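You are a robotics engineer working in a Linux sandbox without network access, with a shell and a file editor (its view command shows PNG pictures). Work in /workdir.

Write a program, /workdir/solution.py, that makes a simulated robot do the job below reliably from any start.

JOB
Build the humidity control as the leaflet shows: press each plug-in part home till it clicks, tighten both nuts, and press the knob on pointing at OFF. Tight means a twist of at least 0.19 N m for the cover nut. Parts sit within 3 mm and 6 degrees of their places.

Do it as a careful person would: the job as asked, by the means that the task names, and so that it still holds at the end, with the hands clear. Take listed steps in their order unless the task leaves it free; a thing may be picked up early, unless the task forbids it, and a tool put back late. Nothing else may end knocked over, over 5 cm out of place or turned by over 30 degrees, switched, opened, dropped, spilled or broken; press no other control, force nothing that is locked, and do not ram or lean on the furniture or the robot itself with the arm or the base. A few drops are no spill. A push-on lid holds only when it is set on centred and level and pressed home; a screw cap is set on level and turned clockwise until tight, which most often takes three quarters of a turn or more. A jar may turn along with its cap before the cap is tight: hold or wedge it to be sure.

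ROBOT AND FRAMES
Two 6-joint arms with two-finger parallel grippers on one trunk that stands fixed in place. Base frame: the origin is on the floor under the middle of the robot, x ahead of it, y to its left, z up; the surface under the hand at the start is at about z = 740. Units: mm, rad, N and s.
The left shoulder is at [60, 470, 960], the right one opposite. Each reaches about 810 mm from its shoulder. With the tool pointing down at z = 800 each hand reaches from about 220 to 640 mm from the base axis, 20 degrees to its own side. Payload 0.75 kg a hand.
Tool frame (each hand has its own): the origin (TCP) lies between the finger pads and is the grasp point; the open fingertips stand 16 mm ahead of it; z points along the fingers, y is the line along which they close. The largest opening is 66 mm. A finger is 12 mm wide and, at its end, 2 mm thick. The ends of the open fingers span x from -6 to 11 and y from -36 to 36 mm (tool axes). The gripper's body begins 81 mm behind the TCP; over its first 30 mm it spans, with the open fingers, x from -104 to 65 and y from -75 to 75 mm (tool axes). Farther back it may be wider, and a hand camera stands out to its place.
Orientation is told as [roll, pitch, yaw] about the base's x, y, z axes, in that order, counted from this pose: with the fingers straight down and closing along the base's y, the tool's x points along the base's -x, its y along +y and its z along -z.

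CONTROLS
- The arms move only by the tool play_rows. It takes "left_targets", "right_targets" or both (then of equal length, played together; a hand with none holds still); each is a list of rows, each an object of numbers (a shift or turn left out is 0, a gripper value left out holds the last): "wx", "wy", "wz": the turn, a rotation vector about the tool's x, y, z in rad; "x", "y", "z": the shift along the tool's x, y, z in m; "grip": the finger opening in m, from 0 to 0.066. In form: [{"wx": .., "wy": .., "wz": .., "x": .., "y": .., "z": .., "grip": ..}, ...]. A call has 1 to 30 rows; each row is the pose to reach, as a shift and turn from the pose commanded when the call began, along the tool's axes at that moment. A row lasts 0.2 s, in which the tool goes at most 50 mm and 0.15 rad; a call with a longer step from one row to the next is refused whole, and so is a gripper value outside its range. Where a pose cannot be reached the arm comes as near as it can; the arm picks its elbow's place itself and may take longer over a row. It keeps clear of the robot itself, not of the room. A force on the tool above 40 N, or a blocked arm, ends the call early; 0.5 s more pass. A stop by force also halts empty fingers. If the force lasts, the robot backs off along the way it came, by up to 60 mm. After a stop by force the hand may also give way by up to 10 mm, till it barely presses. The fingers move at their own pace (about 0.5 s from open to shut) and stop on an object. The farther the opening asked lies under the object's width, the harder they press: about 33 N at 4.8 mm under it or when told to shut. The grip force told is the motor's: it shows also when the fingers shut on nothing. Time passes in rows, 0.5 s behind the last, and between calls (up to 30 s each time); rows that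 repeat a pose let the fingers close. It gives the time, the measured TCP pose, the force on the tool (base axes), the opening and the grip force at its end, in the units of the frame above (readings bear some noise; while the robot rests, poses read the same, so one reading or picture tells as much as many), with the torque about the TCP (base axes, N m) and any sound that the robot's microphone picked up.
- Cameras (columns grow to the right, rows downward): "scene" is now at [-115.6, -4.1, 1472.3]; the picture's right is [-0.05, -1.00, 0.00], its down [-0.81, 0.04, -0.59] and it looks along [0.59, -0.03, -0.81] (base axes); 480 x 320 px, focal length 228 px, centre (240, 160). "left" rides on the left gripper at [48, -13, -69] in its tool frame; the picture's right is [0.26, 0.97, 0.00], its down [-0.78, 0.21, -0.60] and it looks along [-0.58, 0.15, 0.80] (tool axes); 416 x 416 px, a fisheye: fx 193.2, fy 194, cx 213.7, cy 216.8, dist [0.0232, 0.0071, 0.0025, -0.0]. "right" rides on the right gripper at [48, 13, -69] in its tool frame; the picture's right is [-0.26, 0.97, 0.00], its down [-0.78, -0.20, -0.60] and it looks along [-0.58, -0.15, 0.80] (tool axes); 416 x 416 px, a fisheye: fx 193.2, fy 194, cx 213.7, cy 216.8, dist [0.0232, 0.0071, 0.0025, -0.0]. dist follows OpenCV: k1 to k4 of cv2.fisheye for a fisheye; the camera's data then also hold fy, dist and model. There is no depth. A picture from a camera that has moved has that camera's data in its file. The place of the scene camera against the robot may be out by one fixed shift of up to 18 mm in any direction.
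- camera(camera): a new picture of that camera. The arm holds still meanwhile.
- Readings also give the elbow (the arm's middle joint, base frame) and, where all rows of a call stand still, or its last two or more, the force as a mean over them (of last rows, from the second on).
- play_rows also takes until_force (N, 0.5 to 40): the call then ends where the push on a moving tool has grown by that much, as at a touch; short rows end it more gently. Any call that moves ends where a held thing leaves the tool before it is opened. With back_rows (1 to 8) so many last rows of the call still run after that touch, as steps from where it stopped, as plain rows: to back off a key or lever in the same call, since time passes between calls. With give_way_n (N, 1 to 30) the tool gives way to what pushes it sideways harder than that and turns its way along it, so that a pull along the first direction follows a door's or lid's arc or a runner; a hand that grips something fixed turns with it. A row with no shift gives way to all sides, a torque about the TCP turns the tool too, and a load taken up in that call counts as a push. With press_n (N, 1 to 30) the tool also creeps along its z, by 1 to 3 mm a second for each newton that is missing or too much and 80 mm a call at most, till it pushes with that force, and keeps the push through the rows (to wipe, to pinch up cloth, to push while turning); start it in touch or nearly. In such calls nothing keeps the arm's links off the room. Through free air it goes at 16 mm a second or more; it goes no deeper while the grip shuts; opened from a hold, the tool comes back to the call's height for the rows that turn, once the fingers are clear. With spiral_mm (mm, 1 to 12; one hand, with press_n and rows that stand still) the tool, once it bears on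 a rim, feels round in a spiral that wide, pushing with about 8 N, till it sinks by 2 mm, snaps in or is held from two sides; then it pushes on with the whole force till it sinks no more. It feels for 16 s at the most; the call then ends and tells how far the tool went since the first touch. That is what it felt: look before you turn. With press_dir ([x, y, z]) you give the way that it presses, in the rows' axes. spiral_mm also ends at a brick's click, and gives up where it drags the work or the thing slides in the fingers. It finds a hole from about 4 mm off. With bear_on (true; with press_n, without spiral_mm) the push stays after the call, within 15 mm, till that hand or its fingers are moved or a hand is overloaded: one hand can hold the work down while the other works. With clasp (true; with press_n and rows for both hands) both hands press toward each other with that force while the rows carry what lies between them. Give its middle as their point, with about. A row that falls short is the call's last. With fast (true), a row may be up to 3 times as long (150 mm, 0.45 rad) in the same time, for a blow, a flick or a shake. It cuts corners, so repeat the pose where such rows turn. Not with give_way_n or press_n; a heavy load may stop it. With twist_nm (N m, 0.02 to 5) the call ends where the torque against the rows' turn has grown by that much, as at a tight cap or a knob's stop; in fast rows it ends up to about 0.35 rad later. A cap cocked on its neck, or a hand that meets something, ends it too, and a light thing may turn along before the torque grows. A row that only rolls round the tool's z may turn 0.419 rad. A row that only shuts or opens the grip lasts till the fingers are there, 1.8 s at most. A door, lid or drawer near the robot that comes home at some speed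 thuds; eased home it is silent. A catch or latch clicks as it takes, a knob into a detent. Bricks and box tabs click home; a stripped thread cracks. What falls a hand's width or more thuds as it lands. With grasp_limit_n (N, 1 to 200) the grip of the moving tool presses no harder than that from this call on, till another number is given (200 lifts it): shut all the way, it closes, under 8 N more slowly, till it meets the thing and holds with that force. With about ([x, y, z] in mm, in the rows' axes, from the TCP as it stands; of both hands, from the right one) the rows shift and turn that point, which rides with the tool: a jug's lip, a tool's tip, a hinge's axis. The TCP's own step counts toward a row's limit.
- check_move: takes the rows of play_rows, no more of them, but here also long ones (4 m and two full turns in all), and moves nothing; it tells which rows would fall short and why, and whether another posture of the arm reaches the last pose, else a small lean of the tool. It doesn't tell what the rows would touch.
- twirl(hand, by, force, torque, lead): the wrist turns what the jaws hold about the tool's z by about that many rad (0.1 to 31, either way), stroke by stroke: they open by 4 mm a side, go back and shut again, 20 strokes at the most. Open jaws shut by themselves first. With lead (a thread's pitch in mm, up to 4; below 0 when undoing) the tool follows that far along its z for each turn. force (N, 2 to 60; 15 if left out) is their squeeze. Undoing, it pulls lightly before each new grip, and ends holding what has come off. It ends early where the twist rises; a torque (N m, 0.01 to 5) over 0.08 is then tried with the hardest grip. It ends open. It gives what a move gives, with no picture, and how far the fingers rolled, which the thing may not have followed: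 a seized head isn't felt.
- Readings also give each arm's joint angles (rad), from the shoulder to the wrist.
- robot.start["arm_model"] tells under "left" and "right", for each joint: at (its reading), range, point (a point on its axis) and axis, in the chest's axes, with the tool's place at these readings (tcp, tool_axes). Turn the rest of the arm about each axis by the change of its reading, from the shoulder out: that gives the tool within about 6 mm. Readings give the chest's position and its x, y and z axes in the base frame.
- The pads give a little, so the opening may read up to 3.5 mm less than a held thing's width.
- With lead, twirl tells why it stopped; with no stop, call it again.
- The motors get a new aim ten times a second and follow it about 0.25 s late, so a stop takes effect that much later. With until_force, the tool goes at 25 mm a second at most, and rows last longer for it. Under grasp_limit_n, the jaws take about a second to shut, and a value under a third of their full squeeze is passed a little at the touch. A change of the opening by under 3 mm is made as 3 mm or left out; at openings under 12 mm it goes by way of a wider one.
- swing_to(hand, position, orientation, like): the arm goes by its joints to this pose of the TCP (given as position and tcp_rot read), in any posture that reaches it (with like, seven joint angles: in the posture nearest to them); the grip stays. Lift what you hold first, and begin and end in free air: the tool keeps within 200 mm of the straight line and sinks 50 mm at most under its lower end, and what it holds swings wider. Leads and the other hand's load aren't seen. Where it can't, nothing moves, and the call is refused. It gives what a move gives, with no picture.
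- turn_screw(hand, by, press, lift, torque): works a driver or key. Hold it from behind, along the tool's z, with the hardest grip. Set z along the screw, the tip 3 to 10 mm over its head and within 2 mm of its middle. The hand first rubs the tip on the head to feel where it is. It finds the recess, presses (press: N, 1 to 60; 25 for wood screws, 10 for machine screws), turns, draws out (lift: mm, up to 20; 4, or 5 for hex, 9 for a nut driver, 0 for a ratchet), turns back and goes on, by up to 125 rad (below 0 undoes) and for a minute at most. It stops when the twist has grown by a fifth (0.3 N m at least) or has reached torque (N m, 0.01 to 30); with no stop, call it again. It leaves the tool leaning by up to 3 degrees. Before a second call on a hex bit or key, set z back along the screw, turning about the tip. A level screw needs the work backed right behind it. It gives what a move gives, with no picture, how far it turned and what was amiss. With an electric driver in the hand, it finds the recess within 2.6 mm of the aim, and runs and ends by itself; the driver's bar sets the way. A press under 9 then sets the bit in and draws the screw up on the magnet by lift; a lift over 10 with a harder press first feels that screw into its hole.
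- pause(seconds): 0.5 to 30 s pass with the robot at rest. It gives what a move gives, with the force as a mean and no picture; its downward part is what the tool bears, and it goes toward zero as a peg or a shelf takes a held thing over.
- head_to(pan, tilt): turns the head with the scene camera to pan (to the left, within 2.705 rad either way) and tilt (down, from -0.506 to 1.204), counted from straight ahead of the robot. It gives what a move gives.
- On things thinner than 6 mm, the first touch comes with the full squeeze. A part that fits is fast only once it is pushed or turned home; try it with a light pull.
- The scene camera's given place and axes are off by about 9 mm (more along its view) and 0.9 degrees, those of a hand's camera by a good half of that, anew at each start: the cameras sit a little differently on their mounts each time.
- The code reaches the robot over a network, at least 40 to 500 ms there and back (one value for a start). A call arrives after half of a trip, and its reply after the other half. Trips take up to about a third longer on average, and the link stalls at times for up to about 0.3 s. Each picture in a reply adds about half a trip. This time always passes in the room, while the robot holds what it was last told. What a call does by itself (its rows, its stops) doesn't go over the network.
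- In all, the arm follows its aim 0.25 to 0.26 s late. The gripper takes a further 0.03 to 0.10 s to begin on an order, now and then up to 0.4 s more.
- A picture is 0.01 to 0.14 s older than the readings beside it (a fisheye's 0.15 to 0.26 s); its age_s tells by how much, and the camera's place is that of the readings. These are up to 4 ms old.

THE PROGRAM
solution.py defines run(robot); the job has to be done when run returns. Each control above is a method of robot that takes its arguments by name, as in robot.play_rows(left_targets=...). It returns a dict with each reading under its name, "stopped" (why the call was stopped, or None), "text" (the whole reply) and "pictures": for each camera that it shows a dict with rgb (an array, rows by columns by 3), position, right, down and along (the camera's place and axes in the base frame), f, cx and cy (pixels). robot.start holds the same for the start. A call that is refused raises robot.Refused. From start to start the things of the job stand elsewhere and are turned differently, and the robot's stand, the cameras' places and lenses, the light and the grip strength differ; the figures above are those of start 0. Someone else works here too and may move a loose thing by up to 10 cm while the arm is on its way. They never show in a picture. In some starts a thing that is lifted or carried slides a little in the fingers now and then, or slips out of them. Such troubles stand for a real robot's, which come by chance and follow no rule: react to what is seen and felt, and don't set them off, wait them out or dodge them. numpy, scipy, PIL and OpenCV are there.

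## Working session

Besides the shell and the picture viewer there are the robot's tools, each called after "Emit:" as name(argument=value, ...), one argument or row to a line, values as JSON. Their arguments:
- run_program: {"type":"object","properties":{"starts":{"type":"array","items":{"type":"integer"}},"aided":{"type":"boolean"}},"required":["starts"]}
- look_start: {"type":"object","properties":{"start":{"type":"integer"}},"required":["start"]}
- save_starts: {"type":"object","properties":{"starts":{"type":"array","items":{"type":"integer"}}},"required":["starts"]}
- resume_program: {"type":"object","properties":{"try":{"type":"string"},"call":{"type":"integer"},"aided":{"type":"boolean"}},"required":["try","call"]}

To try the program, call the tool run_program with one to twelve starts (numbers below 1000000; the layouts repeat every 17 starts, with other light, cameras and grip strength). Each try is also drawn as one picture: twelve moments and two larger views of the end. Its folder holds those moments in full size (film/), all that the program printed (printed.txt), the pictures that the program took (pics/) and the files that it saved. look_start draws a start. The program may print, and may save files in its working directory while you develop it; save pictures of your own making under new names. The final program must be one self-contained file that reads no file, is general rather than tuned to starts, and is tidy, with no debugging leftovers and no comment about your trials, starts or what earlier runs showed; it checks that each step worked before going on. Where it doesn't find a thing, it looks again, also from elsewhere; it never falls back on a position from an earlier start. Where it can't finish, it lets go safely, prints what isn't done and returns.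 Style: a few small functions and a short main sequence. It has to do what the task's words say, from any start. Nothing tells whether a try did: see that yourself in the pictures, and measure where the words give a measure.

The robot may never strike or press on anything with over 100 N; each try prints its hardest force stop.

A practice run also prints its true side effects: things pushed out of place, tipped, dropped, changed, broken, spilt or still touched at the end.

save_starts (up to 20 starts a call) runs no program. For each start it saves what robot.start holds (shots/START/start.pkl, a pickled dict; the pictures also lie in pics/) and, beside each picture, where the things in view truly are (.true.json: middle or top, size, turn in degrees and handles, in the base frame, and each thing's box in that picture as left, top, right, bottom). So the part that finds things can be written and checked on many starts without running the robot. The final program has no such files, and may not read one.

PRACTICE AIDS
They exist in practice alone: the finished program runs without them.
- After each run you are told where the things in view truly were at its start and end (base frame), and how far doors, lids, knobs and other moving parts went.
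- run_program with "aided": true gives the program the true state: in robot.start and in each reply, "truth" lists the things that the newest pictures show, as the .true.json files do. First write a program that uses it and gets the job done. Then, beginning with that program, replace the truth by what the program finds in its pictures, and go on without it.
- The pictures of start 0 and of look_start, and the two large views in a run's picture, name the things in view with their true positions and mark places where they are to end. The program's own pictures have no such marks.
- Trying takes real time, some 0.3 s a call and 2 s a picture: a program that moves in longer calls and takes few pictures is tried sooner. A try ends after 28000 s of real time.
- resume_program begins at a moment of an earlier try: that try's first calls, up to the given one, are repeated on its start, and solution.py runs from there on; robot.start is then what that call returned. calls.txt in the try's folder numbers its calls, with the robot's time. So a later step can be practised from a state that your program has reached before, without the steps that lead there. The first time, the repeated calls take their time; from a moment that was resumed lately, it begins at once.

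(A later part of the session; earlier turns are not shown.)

View /workdir/v/a.png

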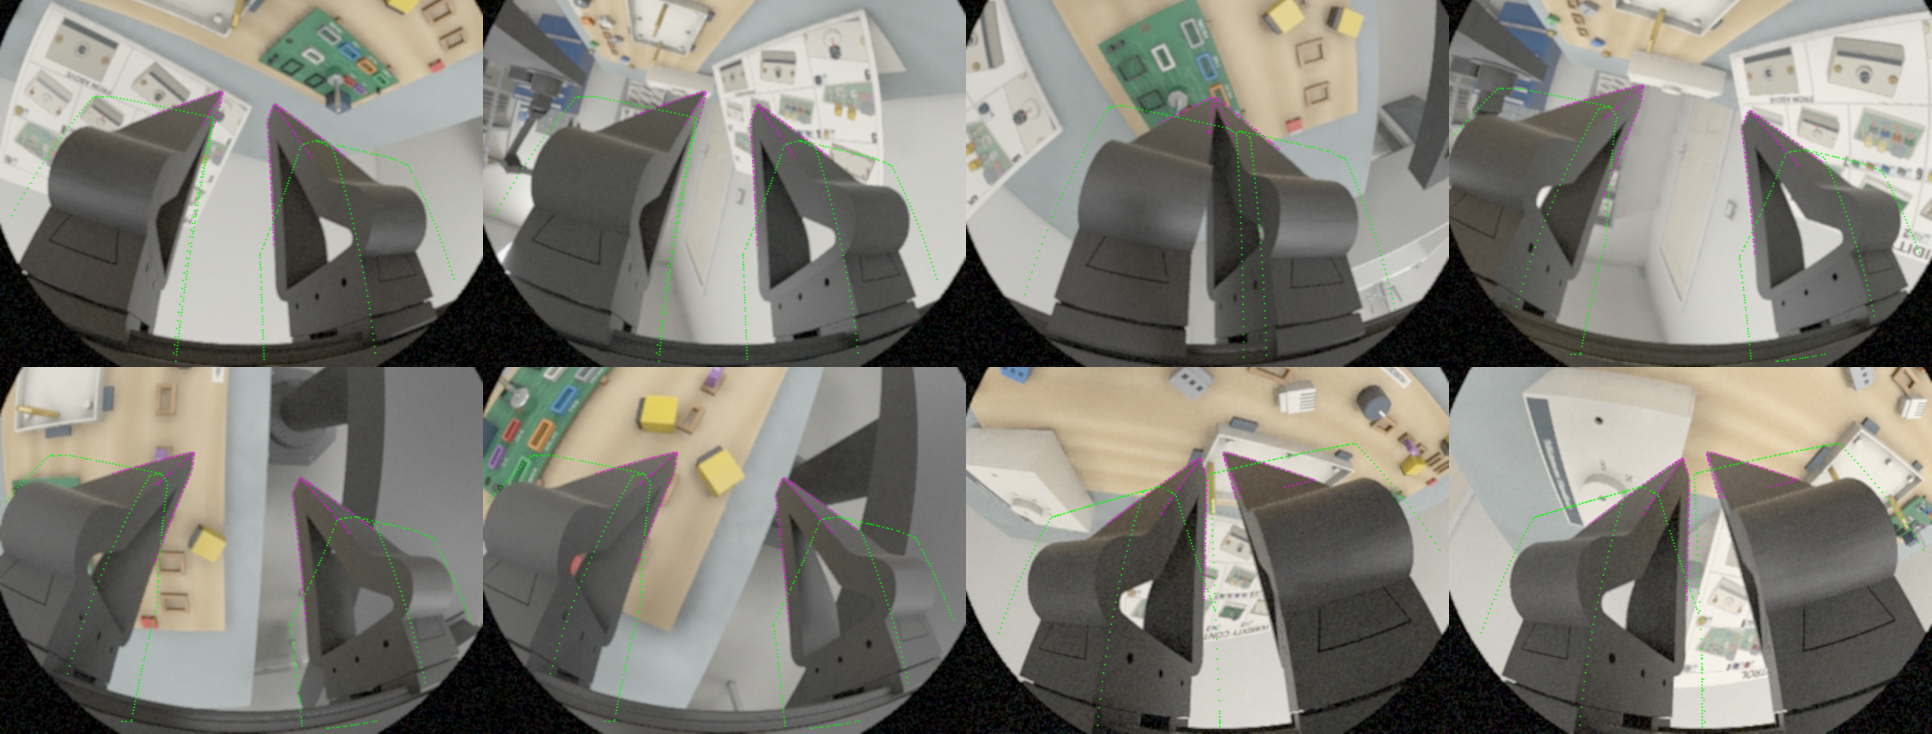

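```bash
cd /workdir; ls; ls src dev runs; wc -l src/*.py dev/*.py; cat src/a_geometry.py src/c_vision.py
```

```text
dev
pics
runs
shots
solution.py
src
start0
truth_all.txt
v
dev:
fing.pkl
k.py
m.py
pcbP.pkl
t1.py
t2.py
t3.py
t4.py
t5.py
t6.py
t7.py
u.py

runs:
002_start3
003_start0
005_start0
006_start0
007_start0
007_start15
007_start4
007_start7

src:
a_geometry.py
c_vision.py
  166 src/a_geometry.py
  154 src/c_vision.py
   74 dev/k.py
  125 dev/m.py
   31 dev/t1.py
   18 dev/t2.py
   12 dev/t3.py
   16 dev/t4.py
   21 dev/t5.py
   16 dev/t6.py
   33 dev/t7.py
   66 dev/u.py
  732 total
import itertools

import cv2
import numpy as np
from scipy.spatial import ConvexHull
from scipy.spatial.transform import Rotation

X, Y, Z = np.eye(3)


# ---------------------------------------------------------------- poses (4 x 4 matrices, mm)

def unit(v):
    return v / np.maximum(np.linalg.norm(v, axis=-1, keepdims=True), 1e-12)


def turn(vector):
    return Rotation.from_rotvec(np.array(vector, float)).as_matrix()


def turn_vector(matrix):
    return Rotation.from_matrix(matrix).as_rotvec()


def pose(place=(0, 0, 0), axes=np.eye(3)):
    result = np.eye(4)
    result[:3, :3], result[:3, 3] = axes, place
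    return result


def inverse(p):
    return pose(-p[:3, :3].T @ p[:3, 3], p[:3, :3].T)


def apply(p, points):
    return np.asarray(points, float) @ p[:3, :3].T + p[:3, 3]


def shifted(p, shift):
    return pose(shift) @ p


def twisted(p, twist, pivot=None):
    """The pose turned by twist[3:] about the pivot (its own origin if none) and shifted by twist[:3]."""
    pivot = p[:3, 3] if pivot is None else pivot
    axes = turn(twist[3:])
    return pose(pivot - axes @ pivot + twist[:3], axes) @ p


def difference(goal, p):
    """The twist that takes p to the goal."""
    return np.r_[goal[:3, 3] - p[:3, 3], turn_vector(goal[:3, :3] @ p[:3, :3].T)]


def distance(a, b):
    """How far two poses are apart, in mm and in degrees."""
    twist = difference(a, b)
    return np.linalg.norm(twist[:3]), np.degrees(np.linalg.norm(twist[3:]))


def heading(vector):
    return np.arctan2(vector[1], vector[0])


def spread(mm, degrees):
    """Information matrix of a pose that is known this well; each figure is one value or one per axis."""
    return np.diag(np.r_[np.broadcast_to(mm, 3), np.radians(np.broadcast_to(degrees, 3))] ** -2.0)


# ---------------------------------------------------------------- shapes made of convex solids

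def box(x, y, z, colour):
    return np.array(list(itertools.product(x, y, z)), float), colour


def block(x, y, depth, width, z, colour):
    return box((x - depth / 2, x + depth / 2), (y - width / 2, y + width / 2), z, colour)


def disc(x, y, radius, z, colour, sides=16):
    angles = np.arange(sides) * 2 * np.pi / sides
    return np.array([(x + radius * np.cos(a), y + radius * np.sin(a), h) for h in z for a in angles]), colour


def frame(x, y, depth, width, wall, z, colour):
    """Four walls round a rectangular opening."""
    return ([block(x + s * (depth + wall) / 2, y, wall, width + 2 * wall, z, colour) for s in (-1, 1)]
            + [block(x, y + s * (width + wall) / 2, depth, wall, z, colour) for s in (-1, 1)])


class Shape:
    """Coloured convex solids, with points along their edges."""

    def __init__(self, solids, step=1.0):
        self.solids = solids
        self.colours = np.array([colour for _, colour in solids], float)
        self.corners = np.vstack([points for points, _ in solids])
        self.middles = np.array([(points.min(0) + points.max(0)) / 2 for points, _ in solids])
        self.radii = np.array([np.linalg.norm(p - m, axis=1).max() for (p, _), m in zip(solids, self.middles)])
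        faces, edges, first = [], [], 0
        for points, _ in solids:
            planes, sides = self._hull(points)
            faces.append(planes)
            edges += [(first + a, first + b, n, m) for a, b, n, m in sides]
            first += len(points)
        self.is_box = np.array([len(planes) <= 6 for planes in faces])
        self.planes = np.tile(np.float32([0, 0, 0, -1]), (len(faces), max(map(len, faces)), 1))
        for i, planes in enumerate(faces):
            self.planes[i, :len(planes)] = planes
        self._sample(*map(np.array, zip(*edges)), step)

    @staticmethod
    def _hull(points):
        hull = ConvexHull(points)
        alike = np.abs(hull.equations[:, None] - hull.equations).max(2) < 1e-4
        face = alike.argmax(1)
        sides = [(*np.delete(hull.simplices[i], k), hull.equations[i, :3], hull.equations[j, :3])
                 for i in range(len(face)) for k, j in enumerate(hull.neighbors[i]) if i < j and face[i] != face[j]]
        return hull.equations[np.unique(face)], sides

    def _sample(self, start, end, normal_a, normal_b, step):
        length = np.linalg.norm(self.corners[end] - self.corners[start], axis=1)
        count = np.round(length / step + 0.1).astype(int)
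        edge = np.repeat(np.arange(len(count)), count)
        self.fraction = (np.arange(len(edge)) - np.repeat(np.cumsum(count) - count, count) + 0.5) / count[edge]
        self.start, self.end = start[edge], end[edge]
        along = self.corners[self.end] - self.corners[self.start]
        self.points = self.corners[self.start] + along * self.fraction[:, None]
        self.tangents = along / count[edge, None]
        self.normal_a, self.normal_b = normal_a[edge], normal_b[edge]
        self.rounded = np.sum(self.normal_a * self.normal_b, 1) > 0.85
        self.rank = np.arange(len(edge)) * 0.618034 % 1

    def cast(self, origin, rays):
        """Distance, colour and normal of what each ray meets first (distance inf if nothing)."""
        to_middle = self.middles - origin
        along = np.float32(rays) @ np.float32(to_middle.T)
        outside = np.sum(to_middle ** 2, 1) - self.radii ** 2
        ray, solid = np.nonzero(along > np.where(outside > 0, np.sqrt(np.abs(outside)), -np.inf))
        depth, normals = np.full(len(ray), np.inf), np.zeros((len(ray), 3))
        height = np.float32(self.planes[..., :3] @ origin + self.planes[..., 3])
        for group, count in ((self.is_box[solid], 6), (~self.is_box[solid], self.planes.shape[1])):
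            facing = self.planes[solid[group], :count, :3]
            slope = np.einsum("nkj,nj->nk", facing, np.float32(rays[ray[group]]))
            reach = -height[solid[group], :count] / np.where(slope == 0, 1e-9, slope)
            entries = np.where(slope < 0, reach, -np.inf)
            entry, leave = entries.max(1), np.where(slope >= 0, reach, np.inf).min(1)
            depth[group] = np.where((entry <= leave) & (entry > 0), entry, np.inf)
            normals[group] = facing[np.arange(len(entry)), entries.argmax(1)]
        nearest = np.full(len(rays), np.inf)
        np.minimum.at(nearest, ray, depth)
        won = np.isfinite(depth) & (depth == nearest[ray])
        colour, normal = np.zeros((len(rays), 3)), np.zeros((len(rays), 3))
        colour[ray[won]], normal[ray[won]] = self.colours[solid[won]], normals[won]
        return nearest, colour, normal


def cast(things, origin, rays):
    """Distance, colour, normal and index of the first of the (shape, pose) pairs that each ray meets."""
    depth, owner = np.full(len(rays), np.inf), np.full(len(rays), -1)
    colour, normal = np.zeros((len(rays), 3)), np.zeros((len(rays), 3))
    for i, (shape, at) in enumerate(things):
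        d, c, n = shape.cast(apply(inverse(at), origin), rays @ at[:3, :3])
        nearer = d < depth
        depth[nearer], colour[nearer], normal[nearer], owner[nearer] = d[nearer], c[nearer], n[nearer] @ at[:3, :3].T, i
    return depth, colour, normal, owner


# ---------------------------------------------------------------- pictures, and fitting shapes to their edges

class View:
    """A picture with its lens, the camera's pose, and what hides parts of it (in the camera's frame)."""

    def __init__(self, picture):
        self.rgb = np.float32(picture["rgb"])
        self.smooth = cv2.GaussianBlur(self.rgb, (0, 0), 0.6)
        self.focal = np.array([picture["f"], picture.get("fy", picture["f"])])
        self.centre = np.array([picture["cx"], picture["cy"]])
        self.dist = picture["dist"] if picture.get("model") == "fisheye" else None
        axes = np.array([picture["right"], picture["down"], picture["along"]]).T
        self.camera = pose(picture["position"], Rotation.from_matrix(axes).as_matrix())
        self.riders = []

    def _bulge(self, angle):
        return 1 + angle ** 2 * np.polyval(self.dist[::-1], angle ** 2)

    def project(self, points):
        local = apply(inverse(self.camera), points)
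        if self.dist is None:
            scale = 1 / np.maximum(local[..., 2], 1e-3)
        else:
            radius = np.maximum(np.hypot(local[..., 0], local[..., 1]), 1e-9)
            angle = np.arctan2(radius, local[..., 2])
            scale = angle * self._bulge(angle) / radius
        return self.centre + self.focal * local[..., :2] * scale[..., None]

    def rays(self, pixels):
        flat = (pixels - self.centre) / self.focal
        if self.dist is None:
            return unit(np.c_[flat, np.ones(len(flat))]) @ self.camera[:3, :3].T
        angle = radius = np.maximum(np.linalg.norm(flat, axis=1), 1e-9)
        for _ in range(5):
            angle = radius / self._bulge(angle)
        return np.c_[flat * (np.sin(angle) / radius)[:, None], np.cos(angle)] @ self.camera[:3, :3].T

    def shows(self, pixels, border=4):
        inside = np.all((pixels > border) & (pixels < np.array(self.rgb.shape[1::-1]) - 1 - border), -1)
        if self.dist is not None:
            inside &= np.linalg.norm(pixels - self.centre, axis=-1) < LENS_CIRCLE - border
        return inside

    def colours(self, pixels):
        return cv2.remap(self.smooth, np.float32(pixels), None, cv2.INTER_LINEAR, borderMode=cv2.BORDER_REPLICATE)

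    def cast(self, things, pixels):
        things = things + [(shape, self.camera @ at) for shape, at in self.riders]
        return cast(things, self.camera[:3, 3], self.rays(pixels))


def lit(colour, normal):
    return colour * (0.65 + 0.35 * normal[:, 2:])


def visible_edges(view, shape, at, others, spacing):
    """The edge points that should show: index, pixel, direction across, and the colour step to look for."""
    sight = shape.points - apply(inverse(at), view.camera[:3, 3])
    front_a, front_b = np.sum(sight * shape.normal_a, 1) < 0, np.sum(sight * shape.normal_b, 1) < 0
    index = np.flatnonzero(np.where(shape.rounded, front_a ^ front_b, front_a | front_b))
    pixels = view.project(apply(at, shape.points[index]))
    along = view.project(apply(at, shape.points[index] + shape.tangents[index])) - pixels
    keep = view.shows(pixels) & (shape.rank[index] * spacing < np.linalg.norm(along, axis=1))
    index, pixels, across = index[keep], pixels[keep], unit(along[keep]) @ [[0, 1], [-1, 0]]
    probes = np.vstack([pixels + across * offset for offset in (-0.7, 0.7, 0)])
    depth, colour, normal, owner = (np.split(a, 3) for a in view.cast([(shape, at)] + others, probes))
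    seen = depth[2] > np.linalg.norm(sight[index], axis=1) - 0.8
    seen &= np.all(np.isfinite(depth[:2]) | (not others), 0)
    before, after = (np.where(owner[k][:, None] < 0, BACKDROP, lit(colour[k], normal[k])) for k in (0, 1))
    same = np.all(colour[0] == colour[1], 1)
    seen &= ~same | (np.sum(normal[0] * normal[1], 1) < 0.8)
    either_way = same & (np.abs(normal[0][:, 2] - normal[1][:, 2]) < 0.4)
    mean = unit(before + after)
    step = after - before
    step = np.where(same[:, None], mean * np.where(np.sum(step * mean, 1, keepdims=True) < 0, -1, 1),
                    unit(step - 0.75 * mean * np.sum(step * mean, 1, keepdims=True)))
    return index[seen], pixels[seen], across[seen], step[seen], either_way[seen]


def edge_offsets(view, pixels, across, step, either_way, reach):
    """The three clearest colour steps across each edge point: how far off (px) and how clear (0 to 1)."""
    offsets = np.arange(-reach - 1, reach + 1.1, 0.5)
    line = pixels[:, None] + across[:, None] * offsets[:, None]
    beside = (across @ [[0, 1], [-1, 0]])[:, None]
    profile = np.einsum("nsc,nc->ns", sum(view.colours(line + k * beside) for k in (-1, 0, 1)) / 3, step)
    slope = profile[:, 2:] - profile[:, :-2]
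    slope = np.where(either_way[:, None], np.abs(slope), slope)
    left, middle, right = slope[:, :-2], slope[:, 1:-1], slope[:, 2:]
    peaks = np.where((middle > left) & (middle >= right) & view.shows(line[:, 2:-2], 2), np.maximum(middle, 0), 0)
    places = offsets[2:-2] + 0.25 * (right - left) / np.maximum(2 * middle - left - right, 1e-6)
    best = np.argsort(-peaks, 1)[:, :3 + int(reach) // 8]
    peaks = np.take_along_axis(peaks, best, 1)
    clear = peaks ** 2 / (peaks ** 2 + 3.0 ** 2 + 0.25 * peaks[:, :1] ** 2) * 1.25
    return np.where(peaks > 0, np.take_along_axis(places, best, 1), 0), clear


def edge_evidence(views, shape, at, others, pivot, reach, spacing):
    """For the edge points of all views: their motion (px) per twist of the shape, offsets and clearness."""
    found = []
    for view in views:
        index, pixels, across, step, either_way = visible_edges(view, shape, at, others, spacing)
        if len(index):
            points = apply(at, shape.points[index])
            slide = np.stack([np.sum((view.project(points + 0.01 * axis) - pixels) * across, 1) / 0.01
                              for axis in (X, Y, Z)], 1)
            found.append((np.c_[slide, np.cross(points - pivot, slide)],
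                          *edge_offsets(view, pixels, across, step, either_way, reach)))
    return [np.vstack(column) for column in zip(*found)]


def agreement(offsets, clear, moved, width):
    return clear * np.exp(-0.5 * ((offsets - moved[..., None]) / width) ** 2)


def best_guess(motion, offsets, clear, prior, drift, width):
    """The twist, of many drawn from the prior, under which most edge points fall on colour steps."""
    draws = np.random.default_rng(0).standard_normal((600, 6)) @ np.linalg.cholesky(np.linalg.inv(prior)).T
    draws[0] = drift
    some = slice(None, None, 1 + len(motion) // 400)
    votes = agreement(offsets[some], clear[some], (draws - drift) @ motion[some].T, width).max(2).sum(1)
    return draws[votes.argmax()] - drift


class Fit:
    """The pose near a given one at which a shape's edges best match the views, and how well they do."""

    def __init__(self, views, shape, at, others, prior, reach=6, pivot=None, spacing=2.5):
        pivot = at[:3, 3] if pivot is None else pivot
        self.pose, self.score, self.count, self.information = at, 0.0, 0, np.zeros((6, 6))
        drift = np.zeros(6)
        reaches = [r for r in (reach, reach / 2, reach / 4) if r > 3.5] + [3, 2]
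        for r in reaches:
            evidence = edge_evidence(views, shape, self.pose, others, pivot + drift[:3], round(r), spacing)
            if not evidence:
                return
            twist = best_guess(*evidence, prior, drift, r / 5) if r == reach and r > 7 else np.zeros(6)
            twist = self._settle(*evidence, prior, drift, twist, np.geomspace(r / 2.5, max(r / 8, 0.6), 10))
            self.pose = twisted(self.pose, twist, pivot + drift[:3])
            drift = drift + twist
        self.surprise = np.sqrt(drift @ prior @ drift)

    def _settle(self, motion, offsets, clear, prior, drift, twist, widths):
        for width in widths:
            moved = motion @ twist
            match = agreement(offsets, clear, moved, width)
            share = match / (match.sum(1, keepdims=True) + 0.3)
            trust = 1 / (max(width, 0.6) ** 2 * (1 + len(motion) / 150))
            self.information = trust * (motion.T * share.sum(1)) @ motion
            pull = trust * motion.T @ np.sum(share * (offsets - moved[:, None]), 1)
            twist = twist + np.linalg.solve(self.information + prior, pull - prior @ (drift + twist))
        self.score, self.count = agreement(offsets, clear, motion @ twist, 0.8).max(1).mean(), len(motion)
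        return twist
```

```bash
cd /workdir; cat dev/m.py; cat dev/k.py; cat dev/u.py
```

```text
"parametrised models for measuring"
import sys,numpy as np
exec(open('/workdir/src/a_geometry.py').read()); LENS_CIRCLE=222; BACKDROP=np.array([170.,160,135])
exec(open('/workdir/src/c_vision.py').read())
from u import load_pic,save,grid,label,bright
import u
WOOD=(195,160,110);TABLE=(135,148,150);PCBG=(40,105,65);BLACK=(35,38,40);WHITE=(205,200,188);STEEL=(150,150,150);NAVY=(50,62,80);BRASS=(170,135,45);POCK=(160,115,75)
COL=dict(green=(60,160,80),orange=(220,110,40),blue=(50,105,190),grey=(140,143,150),red=(190,45,45),purple=(135,70,170),sensor=(210,208,200),relay=(225,185,35))
PP=dict(t=2.,sh=6.,wall=2.,px=-42.5,p0=60.,p1=20.,p2=-20.,p3=-60.,pd=9.5,pw=25.5,fx=-1.5,f0=31.,f1=61.,fd=6.,fw=19.,sx=-3.,sy=-48.,sd=11.,sw=23.5,rx=36.5,r0=-5.,r1=-51.,rd=26.,rw=19.5,tx=37.,ty=53.,td=26.,tw=35.,th=26.,potr=11.,poth=16.,shr=3.,top=70.,hy=86.,hr=4.,cx=-24.,cy=84.,cr=3.5,ch=11.,dx=31.5,ex=43.,dy=-80.,dr=3.,dh=11.)
def pcb_solids(p):
    z=(0,p['sh']); w=p['wall']
    S=[block(0,0,120,190,(-p['t'],0),PCBG)]
    for k,c in zip(['p0','p1','p2','p3'],['green','orange','blue','grey']): S+=frame(p['px'],p[k],p['pd'],p['pw'],w,z,COL[c])
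    for k,c in zip(['f0','f1'],['red','purple']): S+=frame(p['fx'],p[k],p['fd'],p['fw'],w,z,COL[c])
    S+=frame(p['sx'],p['sy'],p['sd'],p['sw'],w,z,COL['sensor'])
    for k in['r0','r1']: S+=frame(p['rx'],p[k],p['rd'],p['rw'],w,z,BLACK)
    S+=[block(p['tx'],p['ty'],p['td'],p['tw'],(0,p['th']),NAVY),disc(0,0,p['potr'],(0,p['poth']),STEEL),disc(0,0,p['shr'],(p['poth'],p['top']),STEEL)]
    S+=[disc(0,s*p['hy'],p['hr'],(0,.05),(90,75,55)) for s in(-1,1)]
    S+=[disc(p['cx'],p['cy'],p['cr'],(0,p['ch']),BLACK),disc(p['dx'],p['dy'],p['dr'],(0,p['dh']),BLACK),disc(p['ex'],p['dy'],p['dr'],(0,p['dh']),BLACK)]
    return S
def finger_rough(sg,o):
    pts=[(8,-1,19),(-5,-1,19),(8,2,19),(-5,2,19),(-24,4,-52),(22,3,-45),(22,26,-45),(-24,28,-40),(15,25,-28),(-24,28,-82),(20,28,-82),(-24,4,-82),(20,4,-82)]
    return np.array([(x,sg*(y+o/2),z) for x,y,z in pts],float),(30,30,30)
def draw(view,shape,at,others=[],s=3,im=None,col=(255,0,255),sp=3):
    if im is None: im=np.ascontiguousarray(bright(cv2.resize(view.rgb,None,fx=s,fy=s,interpolation=cv2.INTER_CUBIC).clip(0,255),1.1))
    i,px,ac,st,ew=visible_edges(view,shape,at,others,sp)
    for p in px: cv2.circle(im,tuple(np.round(((p+.5)*s-.5)*8).astype(int)),6,col,-1,cv2.LINE_AA,3)
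    return im
def as_pic(v):
    return dict(rgb=v.rgb.astype(np.uint8),position=v.camera[:3,3],right=v.camera[:3,0],down=v.camera[:3,1],along=v.camera[:3,2],f=v.focal[0],fy=v.focal[1],cx=v.centre[0],cy=v.centre[1],dist=v.dist,model='fisheye' if v.dist is not None else None)
MOUNT={s:pose([48,-13*g,-69.2],Rotation.from_matrix(np.array([[.2556*g,.9668,.002],[-.7762,.2052*g,-.5962],[-.5764,.152*g,.8029]]).T).as_matrix()) for s,g in(('left',1),('right',-1))}
def hand_view(path,o=66):
    v=View(load_pic(path)); side='left' if 'left' in path else 'right'
    v.riders=[(Shape([finger_rough(1,o+3),finger_rough(-1,o+3),finger_rough(1,o-6),finger_rough(-1,o-6)],50),inverse(MOUNT[side]))]; v.side=side; v.cam0=v.camera.copy(); return v
def locate(v,shape,at,others,prior,reach):
    f=Fit([v],shape,at,others,prior,reach,pivot=v.camera[:3,3]); v.camera=at@inverse(f.pose)@v.camera; return f
def bundle(items,builder,P,free,reach=4,iters=8,step=1.,move='camera',psig=3.,prior=None,verbose=True):
    "items: [view, pose, others, key]; builder(P,key)->solids. move: 'camera' (each view free), None (fixed), or 'object' (pose shared by key)"
    P=dict(P); P0=dict(P); prior=spread(5,2) if prior is None else prior
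    keys=sorted(set(it[3] for it in items),key=str); nf=len(free)
    for k in range(iters):
        width=np.geomspace(reach/2,.6,iters-1).tolist()+[.6]; width=width[k]
        sh={}; dV={}
        for key in keys:
            sh[key]=Shape(builder(P,key),step)
            dV[key]=np.array([(np.vstack([s[0] for s in builder({**P,f:P[f]+.01},key)])-sh[key].corners)/.01 for f in free])
        slots={}
        for i,it in enumerate(items): slots.setdefault(i if move=='camera' else it[4] if len(it)>4 else it[3],len(slots))
        n=nf+6*len(slots); A=np.zeros((n,n)); b=np.zeros(n); sc=[]
        for i,it in enumerate(items):
            v,at,oth,key=it[:4]; s=sh[key]
            idx,px,ac,st,ew=visible_edges(v,s,at,oth,1.5)
            if len(idx)<3: continue
            pts=apply(at,s.points[idx]); sl=np.stack([np.sum((v.project(pts+.01*a)-px)*ac,1)/.01 for a in(X,Y,Z)],1)
            off,cl=edge_offsets(v,px,ac,st,ew,int(max(2,np.ceil(width*2))))
            f=s.fraction[idx][None,:,None]; dP=dV[key][:,s.start[idx]]*(1-f)+dV[key][:,s.end[idx]]*f
            piv=v.camera[:3,3] if move=='camera' else at[:3,3]
            J=np.c_[np.einsum('fnj,nj->nf',dP,sl@at[:3,:3]),sl,np.cross(pts-piv,sl)]
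            m=agreement(off,cl,np.zeros(len(idx)),width); shr=m/(m.sum(1,keepdims=True)+.3)
            sc.append(agreement(off,cl,np.zeros(len(idx)),.8).max(1).mean())
            sl_=slots[i if move=='camera' else it[4] if len(it)>4 else it[3]]
            ii=np.r_[np.arange(nf),nf+6*sl_+np.arange(6)]
            A[np.ix_(ii,ii)]+=(J.T*shr.sum(1))@J; b[ii]+=J.T@(shr*off).sum(1)
        A[:nf,:nf]+=np.eye(nf)/psig**2*4
        for j in range(len(slots)): A[nf+6*j:nf+6*j+6,nf+6*j:nf+6*j+6]+=prior*(4 if move else 1e9)
        x=np.linalg.solve(A,b)*1.3
        for f,d in zip(free,x): P[f]+=d
        for i,it in enumerate(items):
            j=slots[i if move=='camera' else it[4] if len(it)>4 else it[3]]; tw=x[nf+6*j:nf+6*j+6]; v=it[0]
            if move=='camera': v.camera=it[1]@inverse(twisted(it[1],tw,v.camera[:3,3]))@v.camera
            elif move: it[1]=twisted(it[1],tw)
    sd=np.sqrt(np.diag(np.linalg.inv(A)))[:nf]*2
    if verbose: print('score',np.mean(sc).round(3),' '.join(f'{f}={P[f]:.2f}'+('?' if s>.3 else '') for f,s in zip(free,sd)))
    return P
PP.update(t=2,sh=6,wall=2.4,px=-43,pd=9.5,pw=24.5,fx=-2,f0=30,f1=60,fd=5.5,fw=18.5,sx=-4,sy=-48,sd=10.5,sw=22.5,rx=36,r0=-5,r1=-52,rd=24.5,rw=18.5,tx=37,ty=52,td=29,tw=35,th=26,potr=11,poth=17.5,top=70,hr=4.8,cy=84,cr=4,ch=10,dx=32,ex=45,dy=-83.5,dr=4,dh=10)
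KP=dict(kx=-95.,kw=5.,kh=5.,kc=1.5,y0=325.,y1=265.,y2=190.,y3=145.,y4=80.,y5=-80.,y6=-140.,y7=-200.,y8=-260.,lx=-147.,ld=15.,lw=110.,bh=4.,bs=107.,bsl=40.,bw=12.,bf=72.,bfy=70.,bfl=30.,ch=18.,cw=2.5,cf=3.,sr=4.,sh=52.,tr=2.5,sy=86.,ph=8.,pr=4.5,pxx=50.,pyy=80.,gx=64.,gy=58.,gs=8.,gh=12.,cd=130.,cl=200.,tf=250.)
FOOT=dict(relay=(24,18),fuse=(5,18),sensor=(10,22),plug=(9,24))
def case_solids(p,x=0):
    S=[block(x,0,p['cd']-1,p['cl']-1,(0,p['cf']),WHITE)]+frame(x,0,p['cd']-2*p['cw'],p['cl']-2*p['cw'],p['cw'],(0,p['ch']),WHITE)
    for s in(-1,1): S+=[disc(x,s*p['sy'],p['sr'],(p['cf'],p['sh']),BRASS),disc(x,s*p['sy'],p['tr'],(p['sh'],71),BRASS)]
    S+=[disc(x+a*p['pxx'],b*p['pyy'],p['pr'],(p['cf'],p['ph']),WHITE) for a in(-1,1) for b in(-1,0,1)]
    return S
def kit_solids(p,pcb=True):
    S=[block(0,0,320,760,(-12,0),WOOD)]
    for i,k in enumerate(['relay']*2+['fuse']*2+['sensor']+['plug']*4): S+=frame(p['kx'],p[f'y{i}'],FOOT[k][0]+p['kc'],FOOT[k][1]+p['kc'],p['kw'],(0,p['kh']),POCK)
    S+=[block(p['lx'],0,p['ld'],p['lw'],(0,.1),(225,222,215))]
    S+=[block(45,s*p['bs'],p['bsl'],p['bw'],(0,p['bh']),NAVY) for s in(-1,1)]
    S+=[block(45+a*p['bf'],s*p['bfy'],p['bw'],p['bfl'],(0,p['bh']),NAVY) for s in(-1,1) for a in(-1,1)]
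    S+=case_solids(p,45)
    if pcb: S+=[(v+[70,255,10],c) for v,c in pcb_solids(PP)]
    return S
TABLE_S=Shape([block(200,0,1000,1600,(-40,-12),TABLE)],500)
import pickle,json
def truth(st):
    T={}
    for c in['scene','left','right']:
        for t in json.load(open(f'/workdir/shots/{st%17}/pics/000_{c}.true.json'))['things']:
            if not any(t['centre']==o['centre'] for o in T.get(t['name'],[])): T.setdefault(t['name'],[]).append(t)
    return T
def tool_of(l,side): return pose(l[side+'_position'],Rotation.from_euler('xyz',l[side+'_tcp_rot']).as_matrix()@np.diag([-1.,1,-1]))
def view_of(l,side):
    v=View(l['pictures'][side]); o=l[side+'_opening']; v.side=side; v.cam0=v.camera.copy(); v.l=l; v.o=o
    v.riders=[(Shape([finger_rough(1,o+3),finger_rough(-1,o+3),finger_rough(1,o-6),finger_rough(-1,o-6)],50),inverse(MOUNT[side]))]; return v
def cover_of(T):
    t=T['control cover'][0]; return (Shape([block(0,0,215,145,(-32,32),WHITE)],500),pose(t['centre'],turn(Z*np.radians(t['yaw']))))
def load_log(path):
    log=pickle.load(open(path,'rb'))
    for a,b in zip(log,log[1:]):
        for k in a: b.setdefault(k,a[k])
    return log
FP=dict(xa=7.,xb=-2.5,zt=17.5,y0=.2,sl=.075,t=1.,xc=-25.,xd=16.,xe=15.,ye=23.,so=1.)
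DARK=(30,30,30)
def finger_solids(p,o):
    S=[]
    for g in(-1,1):
        yi=lambda z:p['y0']+p['sl']*(p['zt']-z); zt=p['zt']
        pts=[(p['xa'],yi(zt),zt),(p['xb'],yi(zt),zt),(p['xa'],yi(zt)+p['t'],zt),(p['xb'],yi(zt)+p['t'],zt),(p['xc'],yi(-45),-45),(p['xc'],24,-45),(p['xd'],yi(-32),-32),(p['xe'],p['ye'],-32)]
        S.append((np.array([(x,g*(y+o/2*p['so']),z) for x,y,z in pts]),DARK))
    return S
def knuckles(o):
    S=[]
    for g in(-1,1):
        pts=[(x,g*(y+o/2),z) for x,z in[(15,-26),(22,-33),(26,-41),(24,-50),(20,-82),(-30,-82),(-30,-40)] for y in(1.5,28)]
        S.append((np.array(pts),DARK))
    return S
import numpy as np
from scipy.spatial.transform import Rotation as Rot
R0=np.diag([-1.,1,-1])
def rv(v): return Rot.from_rotvec(np.array(v,float)).as_matrix()
def logr(R): return Rot.from_matrix(R).as_rotvec()
def from_rpy(a): return Rot.from_euler('xyz',a).as_matrix()@R0
def to_rpy(R): return Rot.from_matrix(R@R0).as_euler('xyz')
def tool_R(az,tilt,roll):
    "tool leaning by tilt toward azimuth az, rolled about its z"
    return rv([0,0,az])@rv([0,-tilt,0])@R0@rv([0,0,roll])
class H:
    def __init__(s,robot,side):
        s.r=robot; s.side=side; s.last=robot.start
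        s.p,s.R=s.meas()
    def meas(s): return np.array(s.last[s.side+'_position']),from_rpy(s.last[s.side+'_tcp_rot'])
    def go(s,p,R=None,grip=None,step=35,hold=0,**kw):
        R=s.R if R is None else R; p=np.array(p,float)
        while True:
            d=s.R.T@(p-s.p); w=logr(s.R.T@R)
            n=int(max(1,np.ceil(np.linalg.norm(d)/step),np.ceil(np.linalg.norm(w)/.12)))
            m=min(n,30-hold); rows=[]
            for i in list(range(1,m+1))+[m]*hold:
                f=i/n; row=dict(zip(['x','y','z','wx','wy','wz'],map(float,[*(d*f/1000),*(w*f)])))
                if grip is not None: row['grip']=grip/1000
                rows.append(row)
            s.last=s.r.play_rows(**{s.side+'_targets':rows},**kw)
            s.p,s.R=s.p+s.R@d*m/n,s.R@rv(w*m/n)
            if m==n or s.last['stopped']: break
        mp,mR=s.meas()
        print(s.side,'t',s.last['time'],'cmd',s.p.round(1),'err',(mp-s.p).round(1),np.degrees(logr(mR@s.R.T)).round(1),'F',s.last[s.side+'_contact_force'],'q',s.last[s.side+'_joint angles'],s.last['stopped'])
        return s.last
SH={'left':np.array([60.,470,960]),'right':np.array([60.,-470,960])}
L1,L2,L3,A0=305.8,300.,199.7,0.1963
QLO=np.array([-3.054,-1.815,.035,-3.054,-1.833,-3.054]); QHI=np.array([3.054,1.2217,3.107,3.054,2.199,3.054])
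def fk(side,q):
    s=-1 if side=='left' else 1
    Rb=rv([0,0,s*q[0]])
    el=SH[side]+Rb@[L1*np.sin(q[1]+A0),0,L1*np.cos(q[1]+A0)]
    Rf=Rb@rv([0,q[1]+q[2],0]); w=el+Rf[:,2]*L2
    R=Rf@rv([0,0,s*q[3]])@rv([0,q[4],0])@rv([0,0,s*q[5]])
    return w+R[:,2]*L3,R,el,w
def ik(side,p,R,flip=False):
    s=-1 if side=='left' else 1
    w=p-R[:,2]*L3-SH[side]; az=np.arctan2(w[1],w[0]); d=np.linalg.norm(w)
    if d>=L1+L2: return None
    up=np.arctan2(np.hypot(w[0],w[1]),w[2])-np.arccos((L1*L1+d*d-L2*L2)/(2*L1*d))
    fo=up+np.arccos((d*d-L1*L1-L2*L2)/(2*L1*L2))
    M=(rv([0,0,az])@rv([0,fo,0])).T@R
    a,b,c=Rot.from_matrix(M).as_euler('ZYZ')
    if flip: a,b,c=a-np.sign(a)*np.pi,-b,c-np.sign(c)*np.pi
    return np.array([s*az,up-A0,fo-up+A0,s*a,b,s*c])
def margin(q): return -1 if q is None else min((q-QLO).min(),(QHI-q).min())
CAM={'left':np.array([48.,-13,-69]),'right':np.array([48.,13,-69])}
BODY=np.array([(x,y,16) for x in(-6,11) for y in(-38,38)]+[(x,y,z) for x in(-104,65) for y in(-75,75) for z in(-81,-111)]+[(62,0,-60)],float)
def low(p,R): return (p+BODY@R.T)[:,2].min()
def view_pose(side,T,dist,az,tilt,roll,zmin,dirn=(-.2,0,1)):
    R=tool_R(az,tilt,roll); d=np.array(dirn,float); d/=np.linalg.norm(d)
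    while True:
        p=np.array(T,float)-R@(CAM[side]+d*dist)
        if low(p,R)>=zmin: return p,R
        dist+=2
def okpose(side,p,R): return margin(ik(side,p,R))>0.03
def shoot(h,T,dist,az,tilt,roll,zmin,up=900,**k):
    p,R=view_pose(h.side,T,dist,az,tilt,roll,zmin,**k)
    if not okpose(h.side,p,R): print('skip',T,az,tilt,roll); return
    ang=np.linalg.norm(logr(h.R.T@R))
    if ang>0.3 or np.linalg.norm(p-h.p)>80:
        a=h.p+[0,0,max(0,up-low(h.p,h.R))]; b=p+[0,0,max(0,up-low(p,R))]
        h.go(a)
        if ang>1.7:
            h.last=h.r.swing_to(hand=h.side,position=list(b),orientation=list(to_rpy(R)),like=list(np.insert(ik(h.side,b,R),2,0))); h.p,h.R=b,R
        else: h.go(b,R)
    h.go(p,R,hold=2)
    return h.r.camera(camera=h.side)
import json, pickle, numpy as np, cv2
from scipy.spatial.transform import Rotation as Rot
def load_pic(path):
    p=json.load(open(path.replace('.png','.json')))
    for k in ['position','right','down','along','dist']:
        if k in p: p[k]=np.array(p[k],float)
    p['rgb']=cv2.imread(path)[:,:,::-1].copy()
    return p
def ray(p,uv):
    uv=np.atleast_2d(np.array(uv,float))
    x=(uv[:,0]-p['cx'])/p['f']; y=(uv[:,1]-p['cy'])/p.get('fy',p['f'])
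    if p.get('model')=='fisheye':
        rd=np.hypot(x,y); th=rd.copy(); k=p['dist']
        for _ in range(8):
            t2=th*th; th=rd/(1+t2*(k[0]+t2*(k[1]+t2*(k[2]+t2*k[3]))))
        s=np.sin(th)/np.maximum(rd,1e-9); d=np.stack([x*s,y*s,np.cos(th)],1)
    else: d=np.stack([x,y,np.ones_like(x)],1)
    return d@np.array([p['right'],p['down'],p['along']])
def hit(p,uv,z):
    d=ray(p,uv); return p['position']+d*((z-p['position'][2])/d[:,2])[:,None]
def proj(p,X):
    X=np.asarray(X,float); c=(X-p['position'])@np.array([p['right'],p['down'],p['along']]).T
    if p.get('model')=='fisheye':
        r=np.hypot(c[...,0],c[...,1]); th=np.arctan2(r,c[...,2]); k=p['dist']; t2=th*th
        s=th*(1+t2*(k[0]+t2*(k[1]+t2*(k[2]+t2*k[3]))))/np.maximum(r,1e-9)
    else: s=1/c[...,2]
    return np.stack([p['cx']+p['f']*c[...,0]*s,p['cy']+p.get('fy',p['f'])*c[...,1]*s],-1)
def save(name,rgb,s=1):
    if s!=1: rgb=cv2.resize(rgb,None,fx=s,fy=s,interpolation=cv2.INTER_CUBIC)
    cv2.imwrite('/workdir/v/'+name+'.png',np.ascontiguousarray(rgb[:,:,::-1]) if rgb.ndim==3 else rgb)
def grid(ims,n):
    h=max(i.shape[0] for i in ims); w=max(i.shape[1] for i in ims)
    ims=[cv2.copyMakeBorder(i,0,h-i.shape[0],0,w-i.shape[1],cv2.BORDER_CONSTANT) for i in ims]
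    while len(ims)%n: ims.append(np.zeros_like(ims[0]))
    return np.vstack([np.hstack(ims[i:i+n]) for i in range(0,len(ims),n)])
def virt(p,T,half,n,up=(0,0,1)):
    "pinhole view from the picture's place, aimed at T, spanning +-half mm there"
    a=np.array(T,float)-p['position']; d=np.linalg.norm(a); a/=d
    up=np.array(up,float)
    if abs(a@up)>.97: up=np.array([1.,0,0])
    r=np.cross(a,up); r/=np.linalg.norm(r); dn=np.cross(a,r)
    q=dict(position=p['position'],right=r,down=dn,along=a,f=n/2/half*d,cx=(n-1)/2,cy=(n-1)/2)
    uv=np.stack(np.meshgrid(np.arange(n),np.arange(n)),-1).reshape(-1,2)
    m=proj(p,p['position']+ray(q,uv)).reshape(n,n,2).astype(np.float32)
    q['rgb']=cv2.remap(p['rgb'],m[...,0],m[...,1],cv2.INTER_CUBIC)
    return q
def bright(im,g=1.5): return np.clip(255*(im/255.)**.8*g**.5,0,255).astype(np.uint8)
def label(im,t):
    im=np.ascontiguousarray(im); cv2.putText(im,str(t),(3,14),0,.5,(255,255,0),1); return im
def moved(p,x):
    q=dict(p); R=Rot.from_rotvec(x[3:]).as_matrix(); q['position']=p['position']+x[:3]
    for k in ['right','down','along']: q[k]=R@p[k]
    return q
def pnp(p,X,uv):
    from scipy.optimize import least_squares
    r=least_squares(lambda x:np.r_[(proj(moved(p,x),np.array(X,float))-np.array(uv)).ravel(),x[:3]*.01],np.zeros(6)); print('pnp',r.x[:3].round(1),np.degrees(r.x[3:]).round(2),np.abs(r.fun).max().round(2))
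    return moved(p,r.x)
def ortho(p,c,hx,hy,z,s,step=10):
    X,Y=np.meshgrid(np.arange(hx,-hx,-1/s)+c[0],np.arange(hy,-hy,-1/s)+c[1],indexing='ij')
    m=proj(p,np.stack([X,Y,np.full_like(X,z)],-1)).astype(np.float32)
    im=bright(cv2.remap(p['rgb'],m[...,0],m[...,1],cv2.INTER_CUBIC),1.2)
    if step:
        for x in range(-(hx//step)*step,hx,step):
            for y in range(-(hy//step)*step,hy,step):
                cv2.circle(im,(int((hy-y)*s),int((hx-x)*s)),2 if x%50==0 and y%50==0 else 1,(255,0,255),-1)
    return im
```

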